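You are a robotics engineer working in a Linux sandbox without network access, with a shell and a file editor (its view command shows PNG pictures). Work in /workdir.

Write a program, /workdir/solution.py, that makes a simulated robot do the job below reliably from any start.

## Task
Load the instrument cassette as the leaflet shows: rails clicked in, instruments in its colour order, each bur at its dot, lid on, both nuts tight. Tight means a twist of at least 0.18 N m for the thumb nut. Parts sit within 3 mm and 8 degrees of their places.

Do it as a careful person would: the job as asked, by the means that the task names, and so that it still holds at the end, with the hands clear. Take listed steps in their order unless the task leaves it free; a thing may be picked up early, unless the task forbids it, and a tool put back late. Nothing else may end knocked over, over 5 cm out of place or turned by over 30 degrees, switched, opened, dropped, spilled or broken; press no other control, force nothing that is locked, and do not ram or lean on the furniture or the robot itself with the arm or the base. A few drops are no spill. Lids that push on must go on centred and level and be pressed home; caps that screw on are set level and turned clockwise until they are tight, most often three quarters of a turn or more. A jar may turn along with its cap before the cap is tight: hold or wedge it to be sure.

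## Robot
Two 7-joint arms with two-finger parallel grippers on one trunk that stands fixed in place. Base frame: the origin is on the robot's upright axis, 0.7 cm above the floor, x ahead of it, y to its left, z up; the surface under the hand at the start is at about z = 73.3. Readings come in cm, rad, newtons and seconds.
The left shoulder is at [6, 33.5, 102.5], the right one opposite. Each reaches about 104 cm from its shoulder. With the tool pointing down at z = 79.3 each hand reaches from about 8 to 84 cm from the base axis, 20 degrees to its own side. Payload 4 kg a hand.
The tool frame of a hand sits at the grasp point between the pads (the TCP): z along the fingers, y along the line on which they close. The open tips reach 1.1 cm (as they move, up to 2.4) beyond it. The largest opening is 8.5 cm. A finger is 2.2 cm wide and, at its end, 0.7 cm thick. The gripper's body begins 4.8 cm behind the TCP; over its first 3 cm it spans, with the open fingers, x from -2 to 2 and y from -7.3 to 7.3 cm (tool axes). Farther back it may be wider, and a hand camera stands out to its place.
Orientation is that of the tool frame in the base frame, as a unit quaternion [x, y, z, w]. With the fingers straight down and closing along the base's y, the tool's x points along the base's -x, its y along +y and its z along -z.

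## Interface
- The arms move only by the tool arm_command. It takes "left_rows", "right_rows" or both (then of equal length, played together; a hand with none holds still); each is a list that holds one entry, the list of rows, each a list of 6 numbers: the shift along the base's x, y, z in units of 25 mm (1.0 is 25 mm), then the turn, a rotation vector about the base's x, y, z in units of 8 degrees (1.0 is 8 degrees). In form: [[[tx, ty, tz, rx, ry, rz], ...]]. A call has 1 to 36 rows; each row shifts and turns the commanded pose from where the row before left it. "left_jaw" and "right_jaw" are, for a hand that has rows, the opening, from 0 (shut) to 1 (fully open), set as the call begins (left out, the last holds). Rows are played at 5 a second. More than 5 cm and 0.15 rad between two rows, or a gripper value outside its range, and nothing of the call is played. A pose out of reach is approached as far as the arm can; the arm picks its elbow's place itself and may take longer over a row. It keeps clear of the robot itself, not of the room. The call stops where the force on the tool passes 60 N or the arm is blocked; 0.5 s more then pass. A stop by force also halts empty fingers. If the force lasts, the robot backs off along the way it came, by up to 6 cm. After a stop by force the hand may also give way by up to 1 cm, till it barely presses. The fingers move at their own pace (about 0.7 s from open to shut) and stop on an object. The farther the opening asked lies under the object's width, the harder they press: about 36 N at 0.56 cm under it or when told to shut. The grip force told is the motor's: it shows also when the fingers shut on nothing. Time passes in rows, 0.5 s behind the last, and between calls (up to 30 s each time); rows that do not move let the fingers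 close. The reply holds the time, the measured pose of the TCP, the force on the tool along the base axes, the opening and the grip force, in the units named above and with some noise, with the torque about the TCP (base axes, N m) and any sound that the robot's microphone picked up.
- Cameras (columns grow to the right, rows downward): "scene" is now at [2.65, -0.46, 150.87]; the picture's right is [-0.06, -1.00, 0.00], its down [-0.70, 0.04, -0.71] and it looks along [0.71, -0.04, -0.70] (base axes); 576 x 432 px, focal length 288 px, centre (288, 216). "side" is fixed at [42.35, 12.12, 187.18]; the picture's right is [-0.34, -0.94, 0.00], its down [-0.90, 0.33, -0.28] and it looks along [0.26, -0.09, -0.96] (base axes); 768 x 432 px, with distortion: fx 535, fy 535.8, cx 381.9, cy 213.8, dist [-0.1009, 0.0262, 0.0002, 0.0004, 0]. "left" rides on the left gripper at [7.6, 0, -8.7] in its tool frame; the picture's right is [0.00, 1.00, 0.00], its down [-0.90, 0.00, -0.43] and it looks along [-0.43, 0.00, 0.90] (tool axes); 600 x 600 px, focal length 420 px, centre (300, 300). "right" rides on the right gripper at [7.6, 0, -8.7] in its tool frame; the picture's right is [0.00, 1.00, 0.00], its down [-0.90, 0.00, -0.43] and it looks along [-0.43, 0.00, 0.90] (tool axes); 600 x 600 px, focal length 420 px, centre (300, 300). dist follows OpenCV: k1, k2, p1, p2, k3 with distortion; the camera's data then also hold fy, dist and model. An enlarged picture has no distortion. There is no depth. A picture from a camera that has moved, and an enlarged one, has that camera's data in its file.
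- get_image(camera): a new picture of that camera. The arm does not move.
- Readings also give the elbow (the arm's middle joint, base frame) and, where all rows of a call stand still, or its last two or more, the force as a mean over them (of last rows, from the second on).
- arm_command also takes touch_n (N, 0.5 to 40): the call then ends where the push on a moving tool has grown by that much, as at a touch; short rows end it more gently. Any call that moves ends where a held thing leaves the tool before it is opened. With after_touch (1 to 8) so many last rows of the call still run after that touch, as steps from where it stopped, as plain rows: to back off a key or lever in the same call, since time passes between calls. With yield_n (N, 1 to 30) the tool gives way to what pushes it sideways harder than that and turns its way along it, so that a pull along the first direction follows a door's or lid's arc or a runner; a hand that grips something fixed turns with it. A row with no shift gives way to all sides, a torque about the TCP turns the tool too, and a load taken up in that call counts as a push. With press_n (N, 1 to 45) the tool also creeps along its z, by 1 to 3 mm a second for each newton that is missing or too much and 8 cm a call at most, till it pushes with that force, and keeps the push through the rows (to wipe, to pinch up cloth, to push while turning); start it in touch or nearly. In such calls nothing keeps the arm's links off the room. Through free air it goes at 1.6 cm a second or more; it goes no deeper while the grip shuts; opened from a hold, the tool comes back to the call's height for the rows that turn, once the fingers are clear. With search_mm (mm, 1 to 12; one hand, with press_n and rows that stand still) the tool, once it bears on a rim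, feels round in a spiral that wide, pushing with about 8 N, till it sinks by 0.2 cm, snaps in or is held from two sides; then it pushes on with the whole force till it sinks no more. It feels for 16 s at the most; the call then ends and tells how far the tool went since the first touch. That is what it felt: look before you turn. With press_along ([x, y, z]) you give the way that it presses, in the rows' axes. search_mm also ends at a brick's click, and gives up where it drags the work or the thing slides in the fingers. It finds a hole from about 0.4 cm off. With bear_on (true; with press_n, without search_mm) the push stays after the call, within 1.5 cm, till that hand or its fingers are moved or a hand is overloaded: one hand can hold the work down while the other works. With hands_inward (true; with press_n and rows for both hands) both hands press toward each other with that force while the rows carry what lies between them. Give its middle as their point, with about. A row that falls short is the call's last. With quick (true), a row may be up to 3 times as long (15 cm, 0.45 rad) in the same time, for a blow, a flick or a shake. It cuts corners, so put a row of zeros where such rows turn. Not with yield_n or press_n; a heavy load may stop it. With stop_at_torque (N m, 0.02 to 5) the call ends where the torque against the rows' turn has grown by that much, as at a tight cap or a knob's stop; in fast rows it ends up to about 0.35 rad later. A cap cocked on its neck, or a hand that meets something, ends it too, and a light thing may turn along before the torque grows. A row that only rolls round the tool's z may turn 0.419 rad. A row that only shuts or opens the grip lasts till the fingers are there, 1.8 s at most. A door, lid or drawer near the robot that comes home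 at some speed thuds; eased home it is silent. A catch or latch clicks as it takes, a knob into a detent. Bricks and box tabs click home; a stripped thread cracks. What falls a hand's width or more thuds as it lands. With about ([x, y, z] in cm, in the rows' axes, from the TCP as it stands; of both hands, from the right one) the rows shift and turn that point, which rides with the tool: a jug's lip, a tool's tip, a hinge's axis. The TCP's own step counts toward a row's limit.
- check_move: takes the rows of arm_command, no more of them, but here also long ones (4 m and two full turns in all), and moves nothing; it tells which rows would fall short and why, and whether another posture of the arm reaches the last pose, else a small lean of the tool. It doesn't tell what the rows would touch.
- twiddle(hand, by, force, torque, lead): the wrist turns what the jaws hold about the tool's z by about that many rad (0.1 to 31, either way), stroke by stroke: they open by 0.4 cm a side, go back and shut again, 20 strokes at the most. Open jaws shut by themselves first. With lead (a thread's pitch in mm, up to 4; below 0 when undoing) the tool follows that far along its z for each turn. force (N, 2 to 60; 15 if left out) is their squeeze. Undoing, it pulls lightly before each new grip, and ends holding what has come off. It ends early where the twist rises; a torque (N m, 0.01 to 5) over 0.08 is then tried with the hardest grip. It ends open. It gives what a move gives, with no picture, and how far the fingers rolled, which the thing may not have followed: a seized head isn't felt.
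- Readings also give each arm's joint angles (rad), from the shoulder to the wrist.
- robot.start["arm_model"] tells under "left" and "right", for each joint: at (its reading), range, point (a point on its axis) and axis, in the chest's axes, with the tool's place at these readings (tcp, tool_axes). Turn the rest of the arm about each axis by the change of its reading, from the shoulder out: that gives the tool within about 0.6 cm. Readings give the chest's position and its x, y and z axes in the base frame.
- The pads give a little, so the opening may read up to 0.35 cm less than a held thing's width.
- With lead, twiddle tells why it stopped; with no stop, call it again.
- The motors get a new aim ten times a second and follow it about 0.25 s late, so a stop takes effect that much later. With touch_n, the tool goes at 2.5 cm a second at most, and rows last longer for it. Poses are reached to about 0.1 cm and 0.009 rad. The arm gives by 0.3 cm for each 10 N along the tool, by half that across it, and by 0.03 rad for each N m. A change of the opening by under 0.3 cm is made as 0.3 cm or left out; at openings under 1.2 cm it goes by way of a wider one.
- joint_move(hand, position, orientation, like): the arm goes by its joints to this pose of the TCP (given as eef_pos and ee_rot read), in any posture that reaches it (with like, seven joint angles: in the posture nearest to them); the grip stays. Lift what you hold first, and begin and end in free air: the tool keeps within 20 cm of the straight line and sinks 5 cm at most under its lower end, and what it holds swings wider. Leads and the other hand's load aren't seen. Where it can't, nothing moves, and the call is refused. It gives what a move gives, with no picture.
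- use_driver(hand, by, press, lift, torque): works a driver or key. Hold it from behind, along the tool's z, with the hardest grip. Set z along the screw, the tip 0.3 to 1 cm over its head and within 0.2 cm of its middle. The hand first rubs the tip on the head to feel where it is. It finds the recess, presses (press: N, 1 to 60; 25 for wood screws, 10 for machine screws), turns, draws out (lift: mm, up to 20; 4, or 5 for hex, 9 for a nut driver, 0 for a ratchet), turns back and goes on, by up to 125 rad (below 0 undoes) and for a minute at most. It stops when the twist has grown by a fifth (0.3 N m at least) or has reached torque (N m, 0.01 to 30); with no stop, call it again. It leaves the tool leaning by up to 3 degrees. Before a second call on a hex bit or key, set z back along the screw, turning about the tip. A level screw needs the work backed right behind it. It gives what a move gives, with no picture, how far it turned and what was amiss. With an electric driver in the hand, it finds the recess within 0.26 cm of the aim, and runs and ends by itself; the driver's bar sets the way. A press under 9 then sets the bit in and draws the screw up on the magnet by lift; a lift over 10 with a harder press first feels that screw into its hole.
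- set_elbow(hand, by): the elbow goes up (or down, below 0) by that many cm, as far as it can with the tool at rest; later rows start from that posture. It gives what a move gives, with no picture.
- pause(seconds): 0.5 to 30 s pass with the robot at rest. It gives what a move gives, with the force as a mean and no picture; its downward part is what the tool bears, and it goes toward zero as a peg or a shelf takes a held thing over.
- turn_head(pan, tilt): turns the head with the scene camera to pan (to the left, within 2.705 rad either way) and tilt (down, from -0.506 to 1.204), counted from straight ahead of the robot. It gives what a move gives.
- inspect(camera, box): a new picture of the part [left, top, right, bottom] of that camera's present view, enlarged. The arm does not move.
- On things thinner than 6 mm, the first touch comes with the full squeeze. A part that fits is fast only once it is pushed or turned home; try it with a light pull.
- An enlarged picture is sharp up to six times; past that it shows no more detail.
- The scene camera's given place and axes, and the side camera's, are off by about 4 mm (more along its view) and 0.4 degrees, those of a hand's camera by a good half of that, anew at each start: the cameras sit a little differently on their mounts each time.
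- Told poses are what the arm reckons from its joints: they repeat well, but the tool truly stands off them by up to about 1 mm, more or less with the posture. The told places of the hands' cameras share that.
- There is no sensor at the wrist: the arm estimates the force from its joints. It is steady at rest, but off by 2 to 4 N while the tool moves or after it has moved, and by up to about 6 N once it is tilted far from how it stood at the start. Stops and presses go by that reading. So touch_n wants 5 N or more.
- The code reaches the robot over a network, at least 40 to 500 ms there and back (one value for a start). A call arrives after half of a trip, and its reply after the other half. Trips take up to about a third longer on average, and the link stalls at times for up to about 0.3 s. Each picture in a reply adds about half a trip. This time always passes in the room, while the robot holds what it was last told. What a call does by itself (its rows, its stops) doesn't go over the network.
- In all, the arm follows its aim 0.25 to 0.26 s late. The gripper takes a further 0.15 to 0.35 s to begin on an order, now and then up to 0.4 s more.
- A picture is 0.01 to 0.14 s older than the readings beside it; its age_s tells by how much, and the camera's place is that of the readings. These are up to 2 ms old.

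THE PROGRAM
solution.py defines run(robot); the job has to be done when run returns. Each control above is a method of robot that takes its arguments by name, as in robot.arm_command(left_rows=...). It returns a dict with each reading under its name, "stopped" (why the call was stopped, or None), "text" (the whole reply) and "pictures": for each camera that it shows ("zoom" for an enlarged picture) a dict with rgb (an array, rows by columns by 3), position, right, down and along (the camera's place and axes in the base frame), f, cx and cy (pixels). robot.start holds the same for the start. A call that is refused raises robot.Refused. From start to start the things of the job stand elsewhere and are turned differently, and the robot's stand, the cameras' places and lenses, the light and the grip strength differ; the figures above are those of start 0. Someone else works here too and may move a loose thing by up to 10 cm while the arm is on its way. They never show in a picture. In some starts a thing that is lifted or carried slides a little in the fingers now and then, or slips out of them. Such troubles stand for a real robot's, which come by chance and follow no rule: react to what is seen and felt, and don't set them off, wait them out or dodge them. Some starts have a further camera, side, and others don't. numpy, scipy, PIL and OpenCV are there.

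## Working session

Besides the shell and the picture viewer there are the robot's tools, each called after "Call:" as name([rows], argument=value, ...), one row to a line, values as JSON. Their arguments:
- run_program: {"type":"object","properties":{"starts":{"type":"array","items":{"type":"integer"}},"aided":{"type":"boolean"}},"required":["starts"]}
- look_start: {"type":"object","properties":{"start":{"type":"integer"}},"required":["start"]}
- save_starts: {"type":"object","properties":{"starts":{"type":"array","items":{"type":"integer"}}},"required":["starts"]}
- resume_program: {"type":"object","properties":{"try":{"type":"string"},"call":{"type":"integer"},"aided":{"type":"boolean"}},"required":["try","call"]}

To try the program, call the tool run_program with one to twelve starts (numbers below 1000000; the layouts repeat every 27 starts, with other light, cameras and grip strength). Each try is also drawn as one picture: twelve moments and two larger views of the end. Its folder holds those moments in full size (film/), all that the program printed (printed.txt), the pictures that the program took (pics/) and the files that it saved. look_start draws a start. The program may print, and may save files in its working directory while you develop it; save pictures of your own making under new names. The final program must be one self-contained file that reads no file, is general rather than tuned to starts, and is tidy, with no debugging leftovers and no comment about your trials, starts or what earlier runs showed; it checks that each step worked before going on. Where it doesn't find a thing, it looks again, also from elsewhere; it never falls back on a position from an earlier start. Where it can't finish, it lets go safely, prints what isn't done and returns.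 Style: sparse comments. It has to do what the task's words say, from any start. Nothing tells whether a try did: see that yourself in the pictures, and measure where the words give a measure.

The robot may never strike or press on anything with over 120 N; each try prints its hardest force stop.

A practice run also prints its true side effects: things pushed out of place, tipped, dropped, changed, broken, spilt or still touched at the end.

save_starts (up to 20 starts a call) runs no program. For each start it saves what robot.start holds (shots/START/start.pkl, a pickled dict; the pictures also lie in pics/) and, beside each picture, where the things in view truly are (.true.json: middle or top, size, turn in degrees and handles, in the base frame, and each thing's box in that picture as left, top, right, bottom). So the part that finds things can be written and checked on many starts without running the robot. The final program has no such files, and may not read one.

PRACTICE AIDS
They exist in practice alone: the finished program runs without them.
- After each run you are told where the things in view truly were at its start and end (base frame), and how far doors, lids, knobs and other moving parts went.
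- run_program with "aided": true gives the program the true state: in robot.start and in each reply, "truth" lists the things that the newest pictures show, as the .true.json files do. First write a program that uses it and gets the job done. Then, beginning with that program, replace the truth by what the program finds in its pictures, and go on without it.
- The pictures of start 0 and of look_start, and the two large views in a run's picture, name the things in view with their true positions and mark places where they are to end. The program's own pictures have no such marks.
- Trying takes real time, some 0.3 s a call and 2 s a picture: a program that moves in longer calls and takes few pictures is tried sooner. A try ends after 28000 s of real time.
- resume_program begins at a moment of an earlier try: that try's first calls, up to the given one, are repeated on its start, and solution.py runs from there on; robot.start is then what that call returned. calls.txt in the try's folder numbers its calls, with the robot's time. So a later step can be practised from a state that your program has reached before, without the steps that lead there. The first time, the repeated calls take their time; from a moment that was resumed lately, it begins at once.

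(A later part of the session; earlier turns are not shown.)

Call:
run_program(starts=[1,3,6,8], aided=true)

```text
start 1: the program ran to its end; ended at 844 s after 330 calls; force stops 0; side effects: none; picture: runs/037_start1/film.png
truly, at the start (base frame, cm): instrument cassette middle [61.2, 10.3, 75.1], turned -78.0 degrees; tapered bur middle [72.5, -17.9, 74.6], turned -166.0 degrees; diamond bur middle [73.7, -35.1, 75.8], turned -92.0 degrees; ceramic bur middle [77.8, -27.8, 73.6], turned 33.0 degrees; coarse sanding bur middle [74.2, -22.5, 75.9], turned -92.0 degrees; fine sanding bur middle [74.5, -14.1, 75.8], turned -92.0 degrees; polishing bur middle [74.0, -26.7, 75.9], turned -92.0 degrees; bur block middle [62.3, -38.6, 74.7], turned 148.0 degrees; blunt probe middle [60.0, -20.6, 75.3], turned -92.0 degrees; small curette middle [68.0, -20.8, 75.3], turned -92.0 degrees; groove file middle [52.0, -20.3, 75.3], turned -92.0 degrees; edge lifter middle [64.0, -20.7, 75.3], turned -92.0 degrees; packing spatula middle [56.0, -20.4, 75.3], turned -92.0 degrees; cassette lid middle [70.8, 40.4, 76.6], turned -93.0 degrees; silicone rail middle [55.0, 44.6, 75.0], turned -3.0 degrees; silicone rail middle [59.8, 44.4, 75.0], turned -3.0 degrees
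truly, at the end (base frame, cm): instrument cassette middle [61.2, 10.3, 75.1], turned -79.0 degrees; tapered bur middle [74.1, -19.3, 74.6], turned -165.0 degrees; diamond bur middle [75.6, -36.5, 75.8], turned -91.0 degrees; ceramic bur middle [79.1, -27.6, 73.6], turned -120.0 degrees; coarse sanding bur middle [75.9, -23.9, 75.9], turned -91.0 degrees; fine sanding bur middle [76.1, -15.5, 75.8], turned -92.0 degrees; polishing bur middle [75.8, -28.1, 75.9], turned -91.0 degrees; bur block middle [66.9, 11.1, 74.7], turned -79.0 degrees; blunt probe middle [61.6, -22.0, 75.3], turned -91.0 degrees; small curette middle [69.6, -22.3, 75.3], turned -91.0 degrees; groove file middle [53.6, -21.8, 75.3], turned -91.0 degrees; edge lifter middle [65.6, -22.1, 75.3], turned -91.0 degrees; packing spatula middle [57.6, -21.9, 75.3], turned -91.0 degrees; cassette lid middle [61.2, 10.2, 77.6], turned -79.0 degrees; silicone rail middle [41.0, 30.5, 73.9], turned -45.0 degrees; silicone rail middle [59.8, 44.4, 75.0], turned -3.0 degrees
dropped bur block [([40.8, -10.4, 80.7], 92)]
dropped right rail [([41.8, 31.6, 73.9], 90), ([59.8, 44.4, 75.0], 0)]
right rail: the fingers did not close on the right rail
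right rail: the fingers did not close on the right rail
right rail: the fingers did not close on the right rail
right rail: the fingers did not close on the right rail
right rail: the fingers did not close on the right rail
right rail: the fingers did not close on the right rail
right rail: the fingers did not close on the right rail
FAILED no success with the right rail
dropped left nut []

start 3: the program ran to its end; ended at 1126 s after 430 calls; force stops 0; side effects: none; picture: runs/037_start3/film.png
truly, at the start (base frame, cm): instrument cassette middle [57.2, -2.7, 76.6], turned -101.0 degrees; tapered bur middle [75.3, -30.2, 75.5], turned 39.0 degrees; diamond bur middle [72.7, -51.0, 77.3], turned 80.0 degrees; ceramic bur middle [68.1, -47.4, 76.0], turned 91.0 degrees; coarse sanding bur middle [69.9, -34.4, 76.3], turned -173.0 degrees; fine sanding bur middle [69.4, -27.3, 76.2], turned -7.0 degrees; polishing bur middle [68.2, -41.2, 76.1], turned -124.0 degrees; bur block middle [57.1, -48.4, 76.4], turned 9.0 degrees; blunt probe middle [57.9, -35.4, 76.8], turned -90.0 degrees; small curette middle [65.9, -35.4, 76.8], turned -90.0 degrees; groove file middle [49.9, -35.3, 76.8], turned -90.0 degrees; edge lifter middle [61.9, -35.4, 76.8], turned -90.0 degrees; packing spatula middle [53.9, -35.3, 76.8], turned -90.0 degrees; cassette lid middle [69.3, 28.1, 78.2], turned -89.0 degrees; silicone rail middle [53.2, 31.3, 76.5], turned 1.0 degrees; silicone rail middle [56.3, 33.7, 76.2], turned -6.0 degrees
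truly, at the end (base frame, cm): instrument cassette middle [56.8, -2.6, 76.6], turned -101.0 degrees; diamond bur middle [74.5, -51.9, 77.3], turned 80.0 degrees; ceramic bur middle [69.9, -48.4, 76.0], turned 92.0 degrees; coarse sanding bur middle [71.6, -35.4, 76.3], turned -173.0 degrees; fine sanding bur middle [71.8, -28.4, 76.2], turned -7.0 degrees; bur block middle [63.1, -3.8, 76.5], turned -100.0 degrees; blunt probe middle [59.6, -36.4, 76.8], turned -90.0 degrees; small curette middle [67.6, -36.4, 76.8], turned -90.0 degrees; groove file middle [51.6, -36.4, 76.8], turned -90.0 degrees; edge lifter middle [63.6, -36.4, 76.8], turned -90.0 degrees; packing spatula middle [55.6, -36.4, 76.8], turned -90.0 degrees; cassette lid middle [56.9, -2.7, 79.2], turned -101.0 degrees; silicone rail middle [38.9, 17.5, 75.4], turned -43.0 degrees; silicone rail middle [56.5, 33.9, 76.2], turned -160.0 degrees; thumb nut middle [53.6, 18.1, 77.6], turned -179.0 degrees; thumb nut middle [59.1, 9.3, 78.9], turned -160.0 degrees
dropped bur block [([36.4, -21.2, 75.9], 90)]
bur block: the fingers did not close on the bur block
bur block: the fingers did not close on the bur block
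bur block: the fingers did not close on the bur block
bur block: the fingers did not close on the bur block
bur block: the fingers did not close on the bur block
bur block: the fingers met something on the way to the bur block
FAILED no success with the bur block
dropped right rail [([37.9, 15.1, 75.7], 180), ([56.5, 33.9, 76.2], 90)]
right rail: the fingers did not close on the right rail
right rail: the fingers did not close on the right rail
right rail: the fingers did not close on the right rail
right rail: the fingers did not close on the right rail
right rail: the right arm does not reach there
right rail: the fingers did not close on the right rail
FAILED no success with the right rail
dropped left nut [([53.6, 18.1, 77.6], 0), ([42.6, -0.6, 75.9], 78)]

start 6: the program ran to its end; ended at 732 s after 291 calls; force stops 0; side effects: none; picture: runs/037_start6/film.png
truly, at the start (base frame, cm): instrument cassette middle [56.8, 16.4, 74.8], turned -62.0 degrees; tapered bur middle [69.8, -10.4, 74.3], turned -153.0 degrees; diamond bur middle [82.3, -28.7, 73.5], turned 1.0 degrees; ceramic bur middle [70.3, -23.4, 74.2], turned 168.0 degrees; coarse sanding bur middle [69.5, -14.6, 74.5], turned -7.0 degrees; fine sanding bur middle [75.0, -5.5, 73.9], turned 89.0 degrees; polishing bur middle [72.9, -19.5, 75.6], turned -87.0 degrees; bur block middle [59.0, -28.5, 74.6], turned 3.0 degrees; blunt probe middle [58.4, -14.7, 75.0], turned -87.0 degrees; small curette middle [66.4, -14.3, 75.0], turned -87.0 degrees; groove file middle [50.4, -15.1, 75.0], turned -87.0 degrees; edge lifter middle [62.4, -14.5, 75.0], turned -87.0 degrees; packing spatula middle [54.4, -14.9, 75.0], turned -87.0 degrees; cassette lid middle [62.9, 48.0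, 76.4], turned -85.0 degrees; silicone rail middle [41.7, 55.0, 74.2], turned 147.0 degrees; silicone rail middle [51.5, 50.6, 74.7], turned 5.0 degrees
truly, at the end (base frame, cm): instrument cassette middle [56.7, 16.5, 74.8], turned -62.0 degrees; coarse sanding bur middle [71.6, -14.8, 74.5], turned -5.0 degrees; bur block middle [62.0, 18.9, 74.3], turned -62.0 degrees; blunt probe middle [59.5, -15.1, 75.0], turned -85.0 degrees; small curette middle [67.0, -14.8, 75.3], turned -76.0 degrees; groove file middle [51.6, -16.0, 75.0], turned -85.0 degrees; edge lifter middle [63.2, -15.1, 75.3], turned -79.0 degrees; packing spatula middle [55.5, -15.4, 75.0], turned -85.0 degrees; cassette lid middle [56.8, 16.5, 77.4], turned -62.0 degrees; silicone rail middle [41.7, 55.0, 74.2], turned 147.0 degrees; silicone rail middle [57.1, 12.2, 74.4], turned -62.0 degrees; thumb nut middle [47.8, 36.8, 75.8], turned -176.0 degrees; thumb nut middle [51.1, 27.2, 77.1], turned -64.0 degrees; cassette left board middle [57.8, 47.6, 73.9], turned -86.0 degrees
dropped bur block [([32.8, -2.1, 74.1], 90)]
drop: the left arm does not reach there
dropped right rail [([41.7, 55.0, 74.2], 90), ([35.2, 24.5, 73.6], 90)]
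dropped left nut [([47.8, 36.8, 75.8], 0), ([38.9, 28.5, 74.1], 78)]

start 8: the program ran to its end; ended at 987 s after 454 calls; force stops 0; side effects: none; picture: runs/037_start8/film.png
truly, at the start (base frame, cm): instrument cassette middle [53.4, -8.6, 76.1], turned -105.0 degrees; tapered bur middle [70.0, -33.4, 75.6], turned 2.0 degrees; diamond bur middle [68.6, -47.4, 75.6], turned -4.0 degrees; ceramic bur middle [72.3, -45.9, 76.9], turned -91.0 degrees; coarse sanding bur middle [74.2, -39.3, 75.8], turned 175.0 degrees; fine sanding bur middle [74.7, -30.1, 75.7], turned 0.0 degrees; polishing bur middle [72.4, -41.7, 76.9], turned -91.0 degrees; bur block middle [56.5, -53.0, 75.8], turned 142.0 degrees; blunt probe middle [58.3, -35.9, 76.3], turned -91.0 degrees; small curette middle [66.3, -36.0, 76.3], turned -91.0 degrees; groove file middle [50.3, -35.8, 76.3], turned -91.0 degrees; edge lifter middle [62.3, -36.0, 76.3], turned -91.0 degrees; packing spatula middle [54.3, -35.9, 76.3], turned -91.0 degrees; cassette lid middle [67.6, 22.0, 77.7], turned -95.0 degrees; silicone rail middle [43.6, 36.1, 74.9], turned -16.0 degrees; silicone rail middle [56.8, 26.4, 76.0], turned -5.0 degrees
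truly, at the end (base frame, cm): instrument cassette middle [53.5, -8.6, 76.1], turned -105.0 degrees; tapered bur middle [70.0, -33.4, 75.6], turned 2.0 degrees; diamond bur middle [68.6, -47.4, 75.6], turned -4.0 degrees; coarse sanding bur middle [74.2, -39.3, 75.8], turned 175.0 degrees; fine sanding bur middle [74.7, -30.1, 75.7], turned 0.0 degrees; bur block middle [59.0, -10.5, 75.6], turned -105.0 degrees; blunt probe middle [58.3, -35.9, 76.3], turned -91.0 degrees; small curette middle [66.3, -36.0, 76.3], turned -91.0 degrees; groove file middle [50.3, -35.8, 76.3], turned -91.0 degrees; edge lifter middle [62.3, -36.0, 76.3], turned -91.0 degrees; packing spatula middle [54.3, -36.1, 76.3], turned -91.0 degrees; cassette lid middle [53.6, -8.6, 78.7], turned -105.0 degrees; silicone rail middle [43.6, 36.1, 74.9], turned -16.0 degrees; silicone rail middle [16.1, -15.0, 5.2], turned -133.0 degrees; thumb nut middle [51.6, 14.5, 77.1], turned 173.0 degrees; thumb nut middle [56.6, 3.1, 78.4], turned -60.0 degrees
dropped bur block [([36.1, -24.9, 75.4], 90)]
dropped right rail [([43.6, 36.1, 74.9], 90), ([41.0, 13.0, 74.9], 90)]
right rail: the fingers did not close on the right rail
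right rail: the fingers did not close on the right rail
right rail: the fingers did not close on the right rail
right rail: the fingers did not close on the right rail
right rail: the fingers did not close on the right rail
right rail: stopped in row 16 (left hand): the held thing left the tool; the commanded pos
right rail: the right rail is not in sight
right rail: the right rail is not in sight
FAILED no success with the right rail
dropped left nut [([51.6, 14.5, 77.1], 0), ([39.6, -3.1, 75.4], 78)]
```

```bash
cd /workdir; grep -n "did not close" -B12 runs/037_start1/out.txt | grep -v "offset\|post_watcher" | cut -c1-210 | head -40
```

```text
544-  < examine True 6.4s
547-  > best
548-  < best Plan(left c2.1 w3.5 g<0.00 -1.93 2.57 |180.0 -45.0 90.0> t<42.51 33.06 75.82 |179.8 43.2 61.9> to<59.91 7.94 76.31 |180.0 -45.0 -78.3>) 0.0s
550-  > take right rail
551-     #93 191s l rows=15 jaw=0.44 [42.48 33.06 78.33] F [-1.9  2.6 -0.5] w 3.75 0.0 
552-       ~fit436 teal [V36] [<41.34 30.76 73.83 |-88.2 -0.1 -27.9>,0.85]
553-     #95 193s l rows=5 jaw=0.44 [42.56 32.96 77.31] F [-1.7  1.9 -0.1] w 3.75 0.0 
554-     #96 195s l rows=7 touch_n=8 [42.54 33.02 75.9 ] F [-0.6  2.5  2.7] w 3.75 0.2 
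555-     #97 197s l rows=3 jaw=0.36 [42.51 33.12 75.86] F [-2.7  3.4  2.8] w 3.36 6.6 
556:   !! Setback the fingers did not close on the right rail
557:  !! Setback the fingers did not close on the right rail
--
595-  < examine True 8.5s
598-  > best
599-  < best Plan(left c3.4 w3.5 g<2.25 -1.93 2.57 |180.0 45.0 -90.0> t<44.48 31.96 75.82 |179.9 -42.9 -117.8> to<57.64 7.43 76.30 |180.0 45.0 101.6>) 0.0s
601-  > take right rail
602-     #106 220s l rows=34 jaw=0.44 [44.47 31.92 78.29] F [-2.   2.1 -0.2] w 3.75 0.0 
603-       ~fit462 teal [V40] [<41.24 30.75 73.81 |-87.9 0.0 -28.0>,0.91]
604-     #108 222s l rows=5 jaw=0.44 [44.4  31.88 77.37] F [-2.2  1.6 -0.6] w 3.75 0.0 
605-     #109 225s l rows=7 touch_n=8 [44.44 31.94 75.89] F [-1.5  3.8  2. ] w 3.75 0.0 
606-     #110 226s l rows=3 jaw=0.36 [44.47 31.94 75.85] F [-1.   4.1  1.5] w 3.36 8.7 
607:   !! Setback the fingers did not close on the right rail
608:  !! Setback the fingers did not close on the right rail
--
646-  < examine True 8.8s
649-  > best
650-  < best Plan(left c4.0 w3.5 g<0.00 -1.93 2.57 |180.0 -45.0 90.0> t<42.29 32.86 75.79 |-179.9 43.7 62.2> to<59.78 7.94 76.34 |180.0 -45.0 -78.4>) 0.6s
652-  > take right rail
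653-     #119 249s l rows=23 jaw=0.44 [42.27 32.85 78.25] F [-1.5  2.3 -0.7] w 3.75 0.0 
654-       ~fit488 teal [V44] [<41.20 30.60 73.84 |-88.7 0.1 -27.8>,0.87]
655-     #121 251s l rows=5 jaw=0.44 [42.4  32.79 77.37] F [-1.1  2.4 -1.3] w 3.75 0.1 
656-     #122 253s l rows=7 touch_n=8 [42.41 32.9  75.83] F [-2.1  4.5  4.3] w 3.75 0.1 
657-     #123 255s l rows=3 jaw=0.36 [42.51 32.85 75.85] F [-1.1  3.8  4.1] w 3.4 7.0 
658:   !! Setback the fingers did not close on the right rail
659:  !! Setback the fingers did not close on the right rail
--
697-  < examine True 7.7s
700-  > best
701-  < best Plan(left c5.2 w3.5 g<2.25 -1.93 2.57 |180.0 45.0 -90.0> t<44.37 31.76 75.84 |-179.8 -42.8 -117.9> to<57.66 7.43 76.32 |180.0 45.0 101.7>) 0.6s
703-  > take right rail
```

```bash
cd /workdir; for s in 1 3 6 8; do grep -h "jaw=0.36" runs/037_start$s/out.txt | sed 's/.* w //' | tr '\n' ';'; echo; done; grep -n "best Plan\|Setback\|> load\|> drop\|< check" runs/037_start3/out.txt | cut -c1-190 | uniq -f2 | head -50
```

```text
3.36 6.6 ;3.36 8.7 ;3.4 7.0 ;3.36 8.0 ;3.36 7.5 ;3.36 7.3 ;3.36 8.6 ;
3.36 9.3 ;3.36 7.8 ;3.36 9.1 ;3.36 9.0 ;3.36 8.9 ;
3.35 14.4 ;
3.39 8.5 ;3.39 7.3 ;3.36 8.4 ;3.39 6.8 ;3.39 7.7 ;3.36 10.3 ;
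332: > load bur block
368:  < best Plan(right c55.6 w1.5 g<0.00 -2.50 0.75 |90.0 0.0 180.0> t<36.18 -21.28 78.30 |-179.4 0.2 41.4> to<39.67 -32.64 77.72 |133.0 0.0 -90.0>) 0.9s
383: > load bur block
419:  < best Plan(right c0.0 w2.2 g<0.00 0.00 3.13 |180.0 0.0 180.0> t<38.50 -32.75 77.83 |-178.5 0.1 89.9> to<62.69 -4.13 78.30 |180.0 0.0 -100.8>) 0.0s
457:   < check 0.30 3.9s
475: > load bur block
514:  < best Plan(right c0.1 w2.2 g<0.00 -0.00 3.13 |180.0 0.0 180.0> t<63.31 -3.97 78.41 |-175.5 -0.6 -100.9> to<62.57 -4.20 78.31 |-180.0 0.0 -100.8>) 0.0s
522:   !! Setback the fingers did not close on the bur block
529: > load bur block
567:  < best Plan(right c0.0 w2.2 g<0.00 0.00 3.13 |180.0 0.0 0.0> t<63.51 -4.00 78.61 |-178.3 0.1 79.0> to<62.56 -4.34 78.26 |180.0 0.0 79.1>) 0.0s
575:   !! Setback the fingers did not close on the bur block
582: > load bur block
621:  < best Plan(left c0.1 w2.2 g<0.00 0.00 3.13 |180.0 0.0 0.0> t<63.48 -3.93 78.59 |-178.7 -0.2 79.0> to<62.56 -4.11 78.28 |180.0 0.0 79.1>) 0.0s
630:   !! Setback the fingers did not close on the bur block
638: > load bur block
676:  < best Plan(left c0.1 w2.2 g<0.00 0.00 3.13 |180.0 0.0 180.0> t<63.35 -3.85 78.64 |179.9 -0.1 -100.8> to<62.46 -4.06 78.28 |-180.0 0.0 -100.8>) 0.0s
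685:   !! Setback the fingers did not close on the bur block
693: > load bur block
731:  < best Plan(right c2.6 w2.2 g<-0.81 0.00 3.36 |180.0 20.0 180.0> t<62.97 -5.15 78.85 |179.8 19.7 -100.7> to<62.17 -5.05 78.49 |180.0 20.0 -100.6>) 0.0s
740:   !! Setback the fingers did not close on the bur block
747: > load bur block
786:  < best Plan(right c56.3 w1.5 g<-0.42 2.65 0.75 |-90.0 0.0 -170.0> t<62.90 -3.22 78.49 |178.3 10.4 78.9> to<39.51 -33.86 77.83 |-132.6 6.8 52.3>) 1.1s
792:   !! Setback the fingers met something on the way to the bur block
843: > load right rail
879:  < best Plan(left c56.5 w1.2 g<-0.00 -0.00 -1.50 |-0.0 0.0 -0.0> t<37.83 15.12 77.98 |-179.7 -0.1 -46.4> to<40.63 27.22 77.41 |133.0 0.0 -90.0>) 1.8s
894: > load right rail
930:  < best Plan(right c3.8 w3.5 g<-0.00 1.93 2.57 |180.0 45.0 90.0> t<37.98 27.20 77.20 |-179.9 -46.0 -0.1> to<53.88 -8.29 77.69 |180.0 45.0 -100.8>) 0.0s
940:   !! Setback the fingers did not close on the right rail
948: > load right rail
984:  < best Plan(right c3.8 w3.5 g<0.00 1.93 2.57 |180.0 -45.0 -90.0> t<38.20 27.33 77.23 |-179.7 44.8 -179.5> to<53.87 -8.26 77.71 |180.0 -45.0 79.2>) 0.0s
994:   !! Setback the fingers did not close on the right rail
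1002: > load right rail
1038:  < best Plan(right c5.8 w3.5 g<0.00 1.93 2.57 |180.0 45.0 90.0> t<38.18 27.25 77.20 |-179.5 -47.7 -0.3> to<53.91 -8.05 77.72 |-180.0 45.0 -100.7>) 0.9s
1048:   !! Setback the fingers did not close on the right rail
1056: > load right rail
1092:  < best Plan(right c5.7 w3.5 g<0.00 1.93 2.57 |180.0 -45.0 -90.0> t<38.31 27.40 77.24 |-179.3 45.9 -179.1> to<53.86 -8.29 77.70 |180.0 -45.0 79.2>) 0.6s
1102:   !! Setback the fingers did not close on the right rail
1107:  !! Setback the right arm does not reach there
1115: > load right rail
1151:  < best Plan(left c6.1 w1.8 g<-0.00 1.94 0.90 |90.0 0.0 0.0> t<40.04 27.35 77.22 |-179.7 -0.0 -89.6> to<38.87 17.45 77.26 |180.0 0.0 45.0>) 0.6s
1166: > load right rail
1202:  < best Plan(left c2.0 w3.5 g<0.00 1.93 2.57 |180.0 -45.0 -90.0> t<40.01 16.29 77.32 |179.6 42.7 -45.2> to<54.65 -4.27 77.75 |-180.0 -45.0 -100.8>) 0.0s
1211:   !! Setback the fingers did not close on the right rail
1216: > load lid
1224:  < best Plan(left c0.0 w1.4 g<-0.00 0.00 6.10 |180.0 0.0 90.0> t<71.69 29.97 81.57 |-180.0 -0.0 86.9> to<56.69 -2.55 82.49 |180.0 0.0 79.2>) 0.0s
1252:   < check 0.16 4.1s
1336: > load left nut
1435:  < best Plan(left c4.9 w2.5 g<-1.31 0.00 4.35 |180.0 -54.0 0.0> t<43.13 1.38 77.50 |180.0 24.2 68.9> to<41.99 -1.24 79.07 |-180.0 -54.0 -90.0>) 1.7s
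1451: > load left nut
1524:  < best Plan(left c0.0 w2.5 g<0.00 0.00 5.36 |180.0 0.0 0.0> t<41.83 -2.40 80.04 |-180.0 0.8 -107.1> to<58.95 9.34 82.45 |180.0 0.0 -130.8>) 0.1s
```

```bash
cd /workdir && wc -l src/* && cat src/e_parts.py
```

```text
  133 src/a_geometry.py
   86 src/b_shapes.py
  302 src/c_vision.py
  266 src/d_arm.py
  180 src/e_parts.py
  393 src/f_cell.py
  152 src/g_plan.py
  349 src/h_job.py
 1861 total


# ---------------------------------------------------------------- how each part is held and seated

GRASP = np.dtype([('pose', float, (4, 4)), *((field, float) for field in ('width', 'opening', 'give', 'cost', 'shut'))])
ALL_ROUND = np.arange(0, 360, 15)


def grasps(pinches, width, opening, give, cost, shut=0):
    """Grasps in a part's frame.

    A pinch lies between the fingertips, give is how much higher it may be taken, shut is the opening asked to hold it.
    """
    table = np.zeros(len(pinches), GRASP)
    for field, value in zip(GRASP.names, (pinches @ shift(0, 0, -fingertip(width)), width, opening, give, cost, shut)):
        table[field] = value
    return table


def from_above(width, opening, floor, give, places=(0,), yaws=(0, 180), leans=(0, 10, 20, 30, 40), cost=0):
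    """Grasps of an upright part that reach down to that height on it."""
    x, yaw, lean = every(places, yaws, np.union1d(leans, np.negative(leans)))
    height = floor + 1.1 * abs(np.sin(np.radians(lean)))
    return grasps(shift(x, 0, height) @ turn('z', yaw) @ turn('y', lean) @ DOWN, width, opening, give,
                  cost + abs(x) / 3 + (lean / 25) ** 2)


def from_aside(radius, height, opening, give, slants=(0, 20, 28, 36, 44), slide=.62, cost=0):
    """Grasps of a round part lying down. Slanted ones take it with the pads' lower corners."""
    roll, way, slant = every(ALL_ROUND, (1, -1), np.union1d(slants, np.negative(slants)))
    slide = slide * way * np.sign(slant)
    depth = (radius - (1.1 - abs(slide)) * abs(np.sin(np.radians(slant)))) / np.cos(np.radians(slant))
    pinches = shift(0, 0, height) @ turn('z', roll) @ turn('y', way * (90 - slant)) @ DOWN @ shift(slide, 0, depth)
    return grasps(pinches, 2 * radius, opening, give, cost + (slant / 50) ** 2)


def overturned(table, middle, rolls):
    """Grasps from above, measured from the part's middle, for a part that has rolled over by each of these angles."""
    rolls, table = np.repeat(rolls, len(table)), np.tile(table, len(rolls))
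    table['pose'] = shift(0, 0, middle) @ turn('x', rolls) @ table['pose']
    return table


class Thing:
    def __init__(self, name, shape, pose=None):
        self.name, self.shape, self.pose = name, shape, pose

    @property
    def centre(self):
        return apply(self.pose, [self.shape.middle])[0]


class Part(Thing):
    """Something to be loaded. Its seat is its final pose in the cassette's frame."""

    long_axis = 0                                 # which of its own axes that is
    lies = np.eye(4)[None]                        # the ways in which it may be found lying
    rests = np.eye(4)[None]                       # how it may be put down, best first; from a slant it falls over
    symmetries = np.eye(4)[None]
    spread = (.3, .3, .6, 12, 4, 2)               # how far a first guess of its pose may be off
    steady = False                                # whether it is seldom found other than upright
    least_share = .6                              # the share of its outline that a picture must show
    entry = .4                                    # how far over its seat it is still free
    let_go = 0                                    # how far over its seat the fingers may have to leave it
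    leeway = .2                                   # how far over its seat it may seem to be when it is home
    slack = .3                                    # and how far aside of it
    dip = .1                                      # how much deeper than their grasp the fingers aim
    force = 40                                    # the push, in N, that takes it home
    locks = False                                 # whether it must be heard or felt to be fast
    press_at = (0,)                               # where along its length it is pushed
    rolls = False                                 # whether a fingertip can roll it out of a corner
    snug = False                                  # its grasps are made to just fit inside the cassette's rim

    def __init__(self, name, shape, seat=None):
        super().__init__(name, shape)
        self.seat, self.seated = seat, False
        self.dead_ends = []                       # places at which no grasp would do

    def tidy(self, pose):
        """Of the poses that look the same, the one that the grasps are written for."""
        return pose


class Rail(Part):
    lies = turn('x', np.arange(-135, 181, 45))
    rests = turn('x', [0, 90, -90, 133, -133])
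    symmetries = turn('z', [0, 180])
    locks, press_at = True, (-3.4, 3.4)

    def __init__(self, name, y):
        super().__init__(name, RAIL, shift(RAIL_X, y, FLOOR))
        x, side, yaw = every((0, -NOTCH_PITCH, NOTCH_PITCH), (1, -1), (1, -1))
        in_notches = (shift(x, -.6 * side, 1.8) @ turn('x', 45 * side) @ turn('z', 90 * yaw) @ DOWN
                      @ shift(-.4 * side * yaw, 0, .8))
        self.grasps = np.concatenate([
            from_above(1.2, 2.2, .7, .2, places=(0, -1.1, 1.1, -3.4, 3.4)),
            grasps(in_notches, 3.45, 3.78, .15, 1 + abs(x) / 2, shut=3.1),
            overturned(from_above(1.8, 2.8, -.45, .4, places=(0, -3, 3), cost=1), .9, (90, -90)),
            overturned(from_above(1.2, 2.2, 0, .3, places=(0, -3, 3), cost=1), .9, (180,))])


class Block(Part):
    lies = turn('z', [0, 180] * 4) @ turn('x', np.repeat([0, 90, 180, 270], 2))
    rests = turn('x', [0, 43, -43])
    entry, steady, snug, press_at = .5, True, True, (-3.5, 3.5)

    def __init__(self):
        super().__init__('bur block', BLOCK, shift(BLOCK_X, BLOCK_Y, FLOOR) @ turn('z', 90))
        self.grasps = np.concatenate([
            from_above(2.2, 3.2, .75, .2, places=(0, -2, 2, -4, 4)),
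            overturned(from_above(1.5, 2.5, .1, .3, places=(0, -3, 3), cost=1), .75, (90, -90))])


class Instrument(Part):
    spread = (.3, .3, .6, 0, 3, 2)
    entry, slack, force, snug, rolls = 1.1, .23, 25, True, True

    def __init__(self, colour):
        super().__init__(f'{colour} instrument', instrument(colour))
        self.colour = colour
        self.grasps = np.concatenate([from_above(1, opening, -.4, .15, places=(0, -1.5, 1.5), cost=cost)
                                      for opening, cost in ((2, 0), (1.5, 1))])

    def tidy(self, pose):
        along = pose[:3, 0] * (1 if pose[1, 0] > 0 else -1)
        return shift(*pose[:3, 3]) @ turn('z', heading(along)) @ turn('y', -np.degrees(np.arcsin(along[2])))


class Round(Part):
    long_axis, rolls = 2, True
    symmetries = turn('z', ALL_ROUND)

    def tidy(self, pose):
        tilt = np.degrees(np.arccos(np.clip(pose[2, 2], -1, 1)))
        return shift(*pose[:3, 3]) @ turn('z', heading(pose[:3, 2])) @ turn('y', tilt)


class Bur(Round):
    lies, rests = turn('y', [83, 92, 103]), turn('y', [90])
    spread, least_share = (.15, .15, .7, 0, 5, 5), .74
    entry, let_go, dip, force = 1.2, .4, .22, 15

    def __init__(self, colour):
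        super().__init__(f'{colour} bur', BURS[colour])
        self.colour = colour
        head, radius = self.shape.pieces[0][1], self.shape.halves[0, 0]
        widest = head[head[:, 0] > radius - .065, 2].mean()
        lies_level = colour != 'white'
        roll, way, slide = every(ALL_ROUND, (90, -90), (0, -.5, .5) * lies_level)
        by_its_ends = shift(0, 0, 1.77) @ turn('z', roll) @ turn('x', way) @ shift(slide, 0, .4)
        by_its_shank = np.concatenate([from_aside(.15, height, 1.25, .06, (0, 8, 20), cost=2) for height in (.5, 1.2)])
        pad_ends = apply(by_its_shank['pose'], box(1.1, 0, fingertip(.3) - np.array([0, .7])))[..., 2].max(1)
        self.grasps = np.concatenate([
            from_above(2 * radius, 2 * radius + 1, 2, .3, yaws=ALL_ROUND),
            from_aside(radius, widest, 2 * radius + 1, .3),
            from_aside(radius, widest, 2 * radius + .4, .3, cost=1),
            *(from_aside(radius, widest + off, 2 * radius + .4, .3, (0,), cost=1.5) for off in (-.8, .8)),
            by_its_shank[pad_ends < 1.8],
            grasps(by_its_ends, 3.5, 4.3, .3, 3 + abs(slide))])


class Lid(Part):
    entry, leeway, slack, force = STUD_TOP - RIM, .4, .5, 15

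    def __init__(self):
        super().__init__('lid', LID, shift(0, 0, RIM))
        self.grasps = np.concatenate([from_above(1.4, 3, LID_TOP + .3, 0, yaws=(90, 270)),
                                      from_above(5, 6.4, LID_TOP + .3, 0, cost=.5)])


class Nut(Round):
    lies = np.concatenate([turn('y', [0, 180]), turn('z', np.arange(0, 360, 20)) @ turn('y', 77)])
    rests = turn('y', [0, 90])
    spread = (.4, .4, 1, 3, 3, 7)
    entry, let_go, steady, locks = 1.6, .4, True, True

    def __init__(self, name, y):
        super().__init__(name, NUT, shift(0, y, RIM + .3))
        self.grasps = np.concatenate([from_above(2.5, 3.6, 3, 0, yaws=ALL_ROUND, leans=(0,)),
                                      from_aside(1.25, 3.4, 3.6, .8, slide=0, cost=1)])
```

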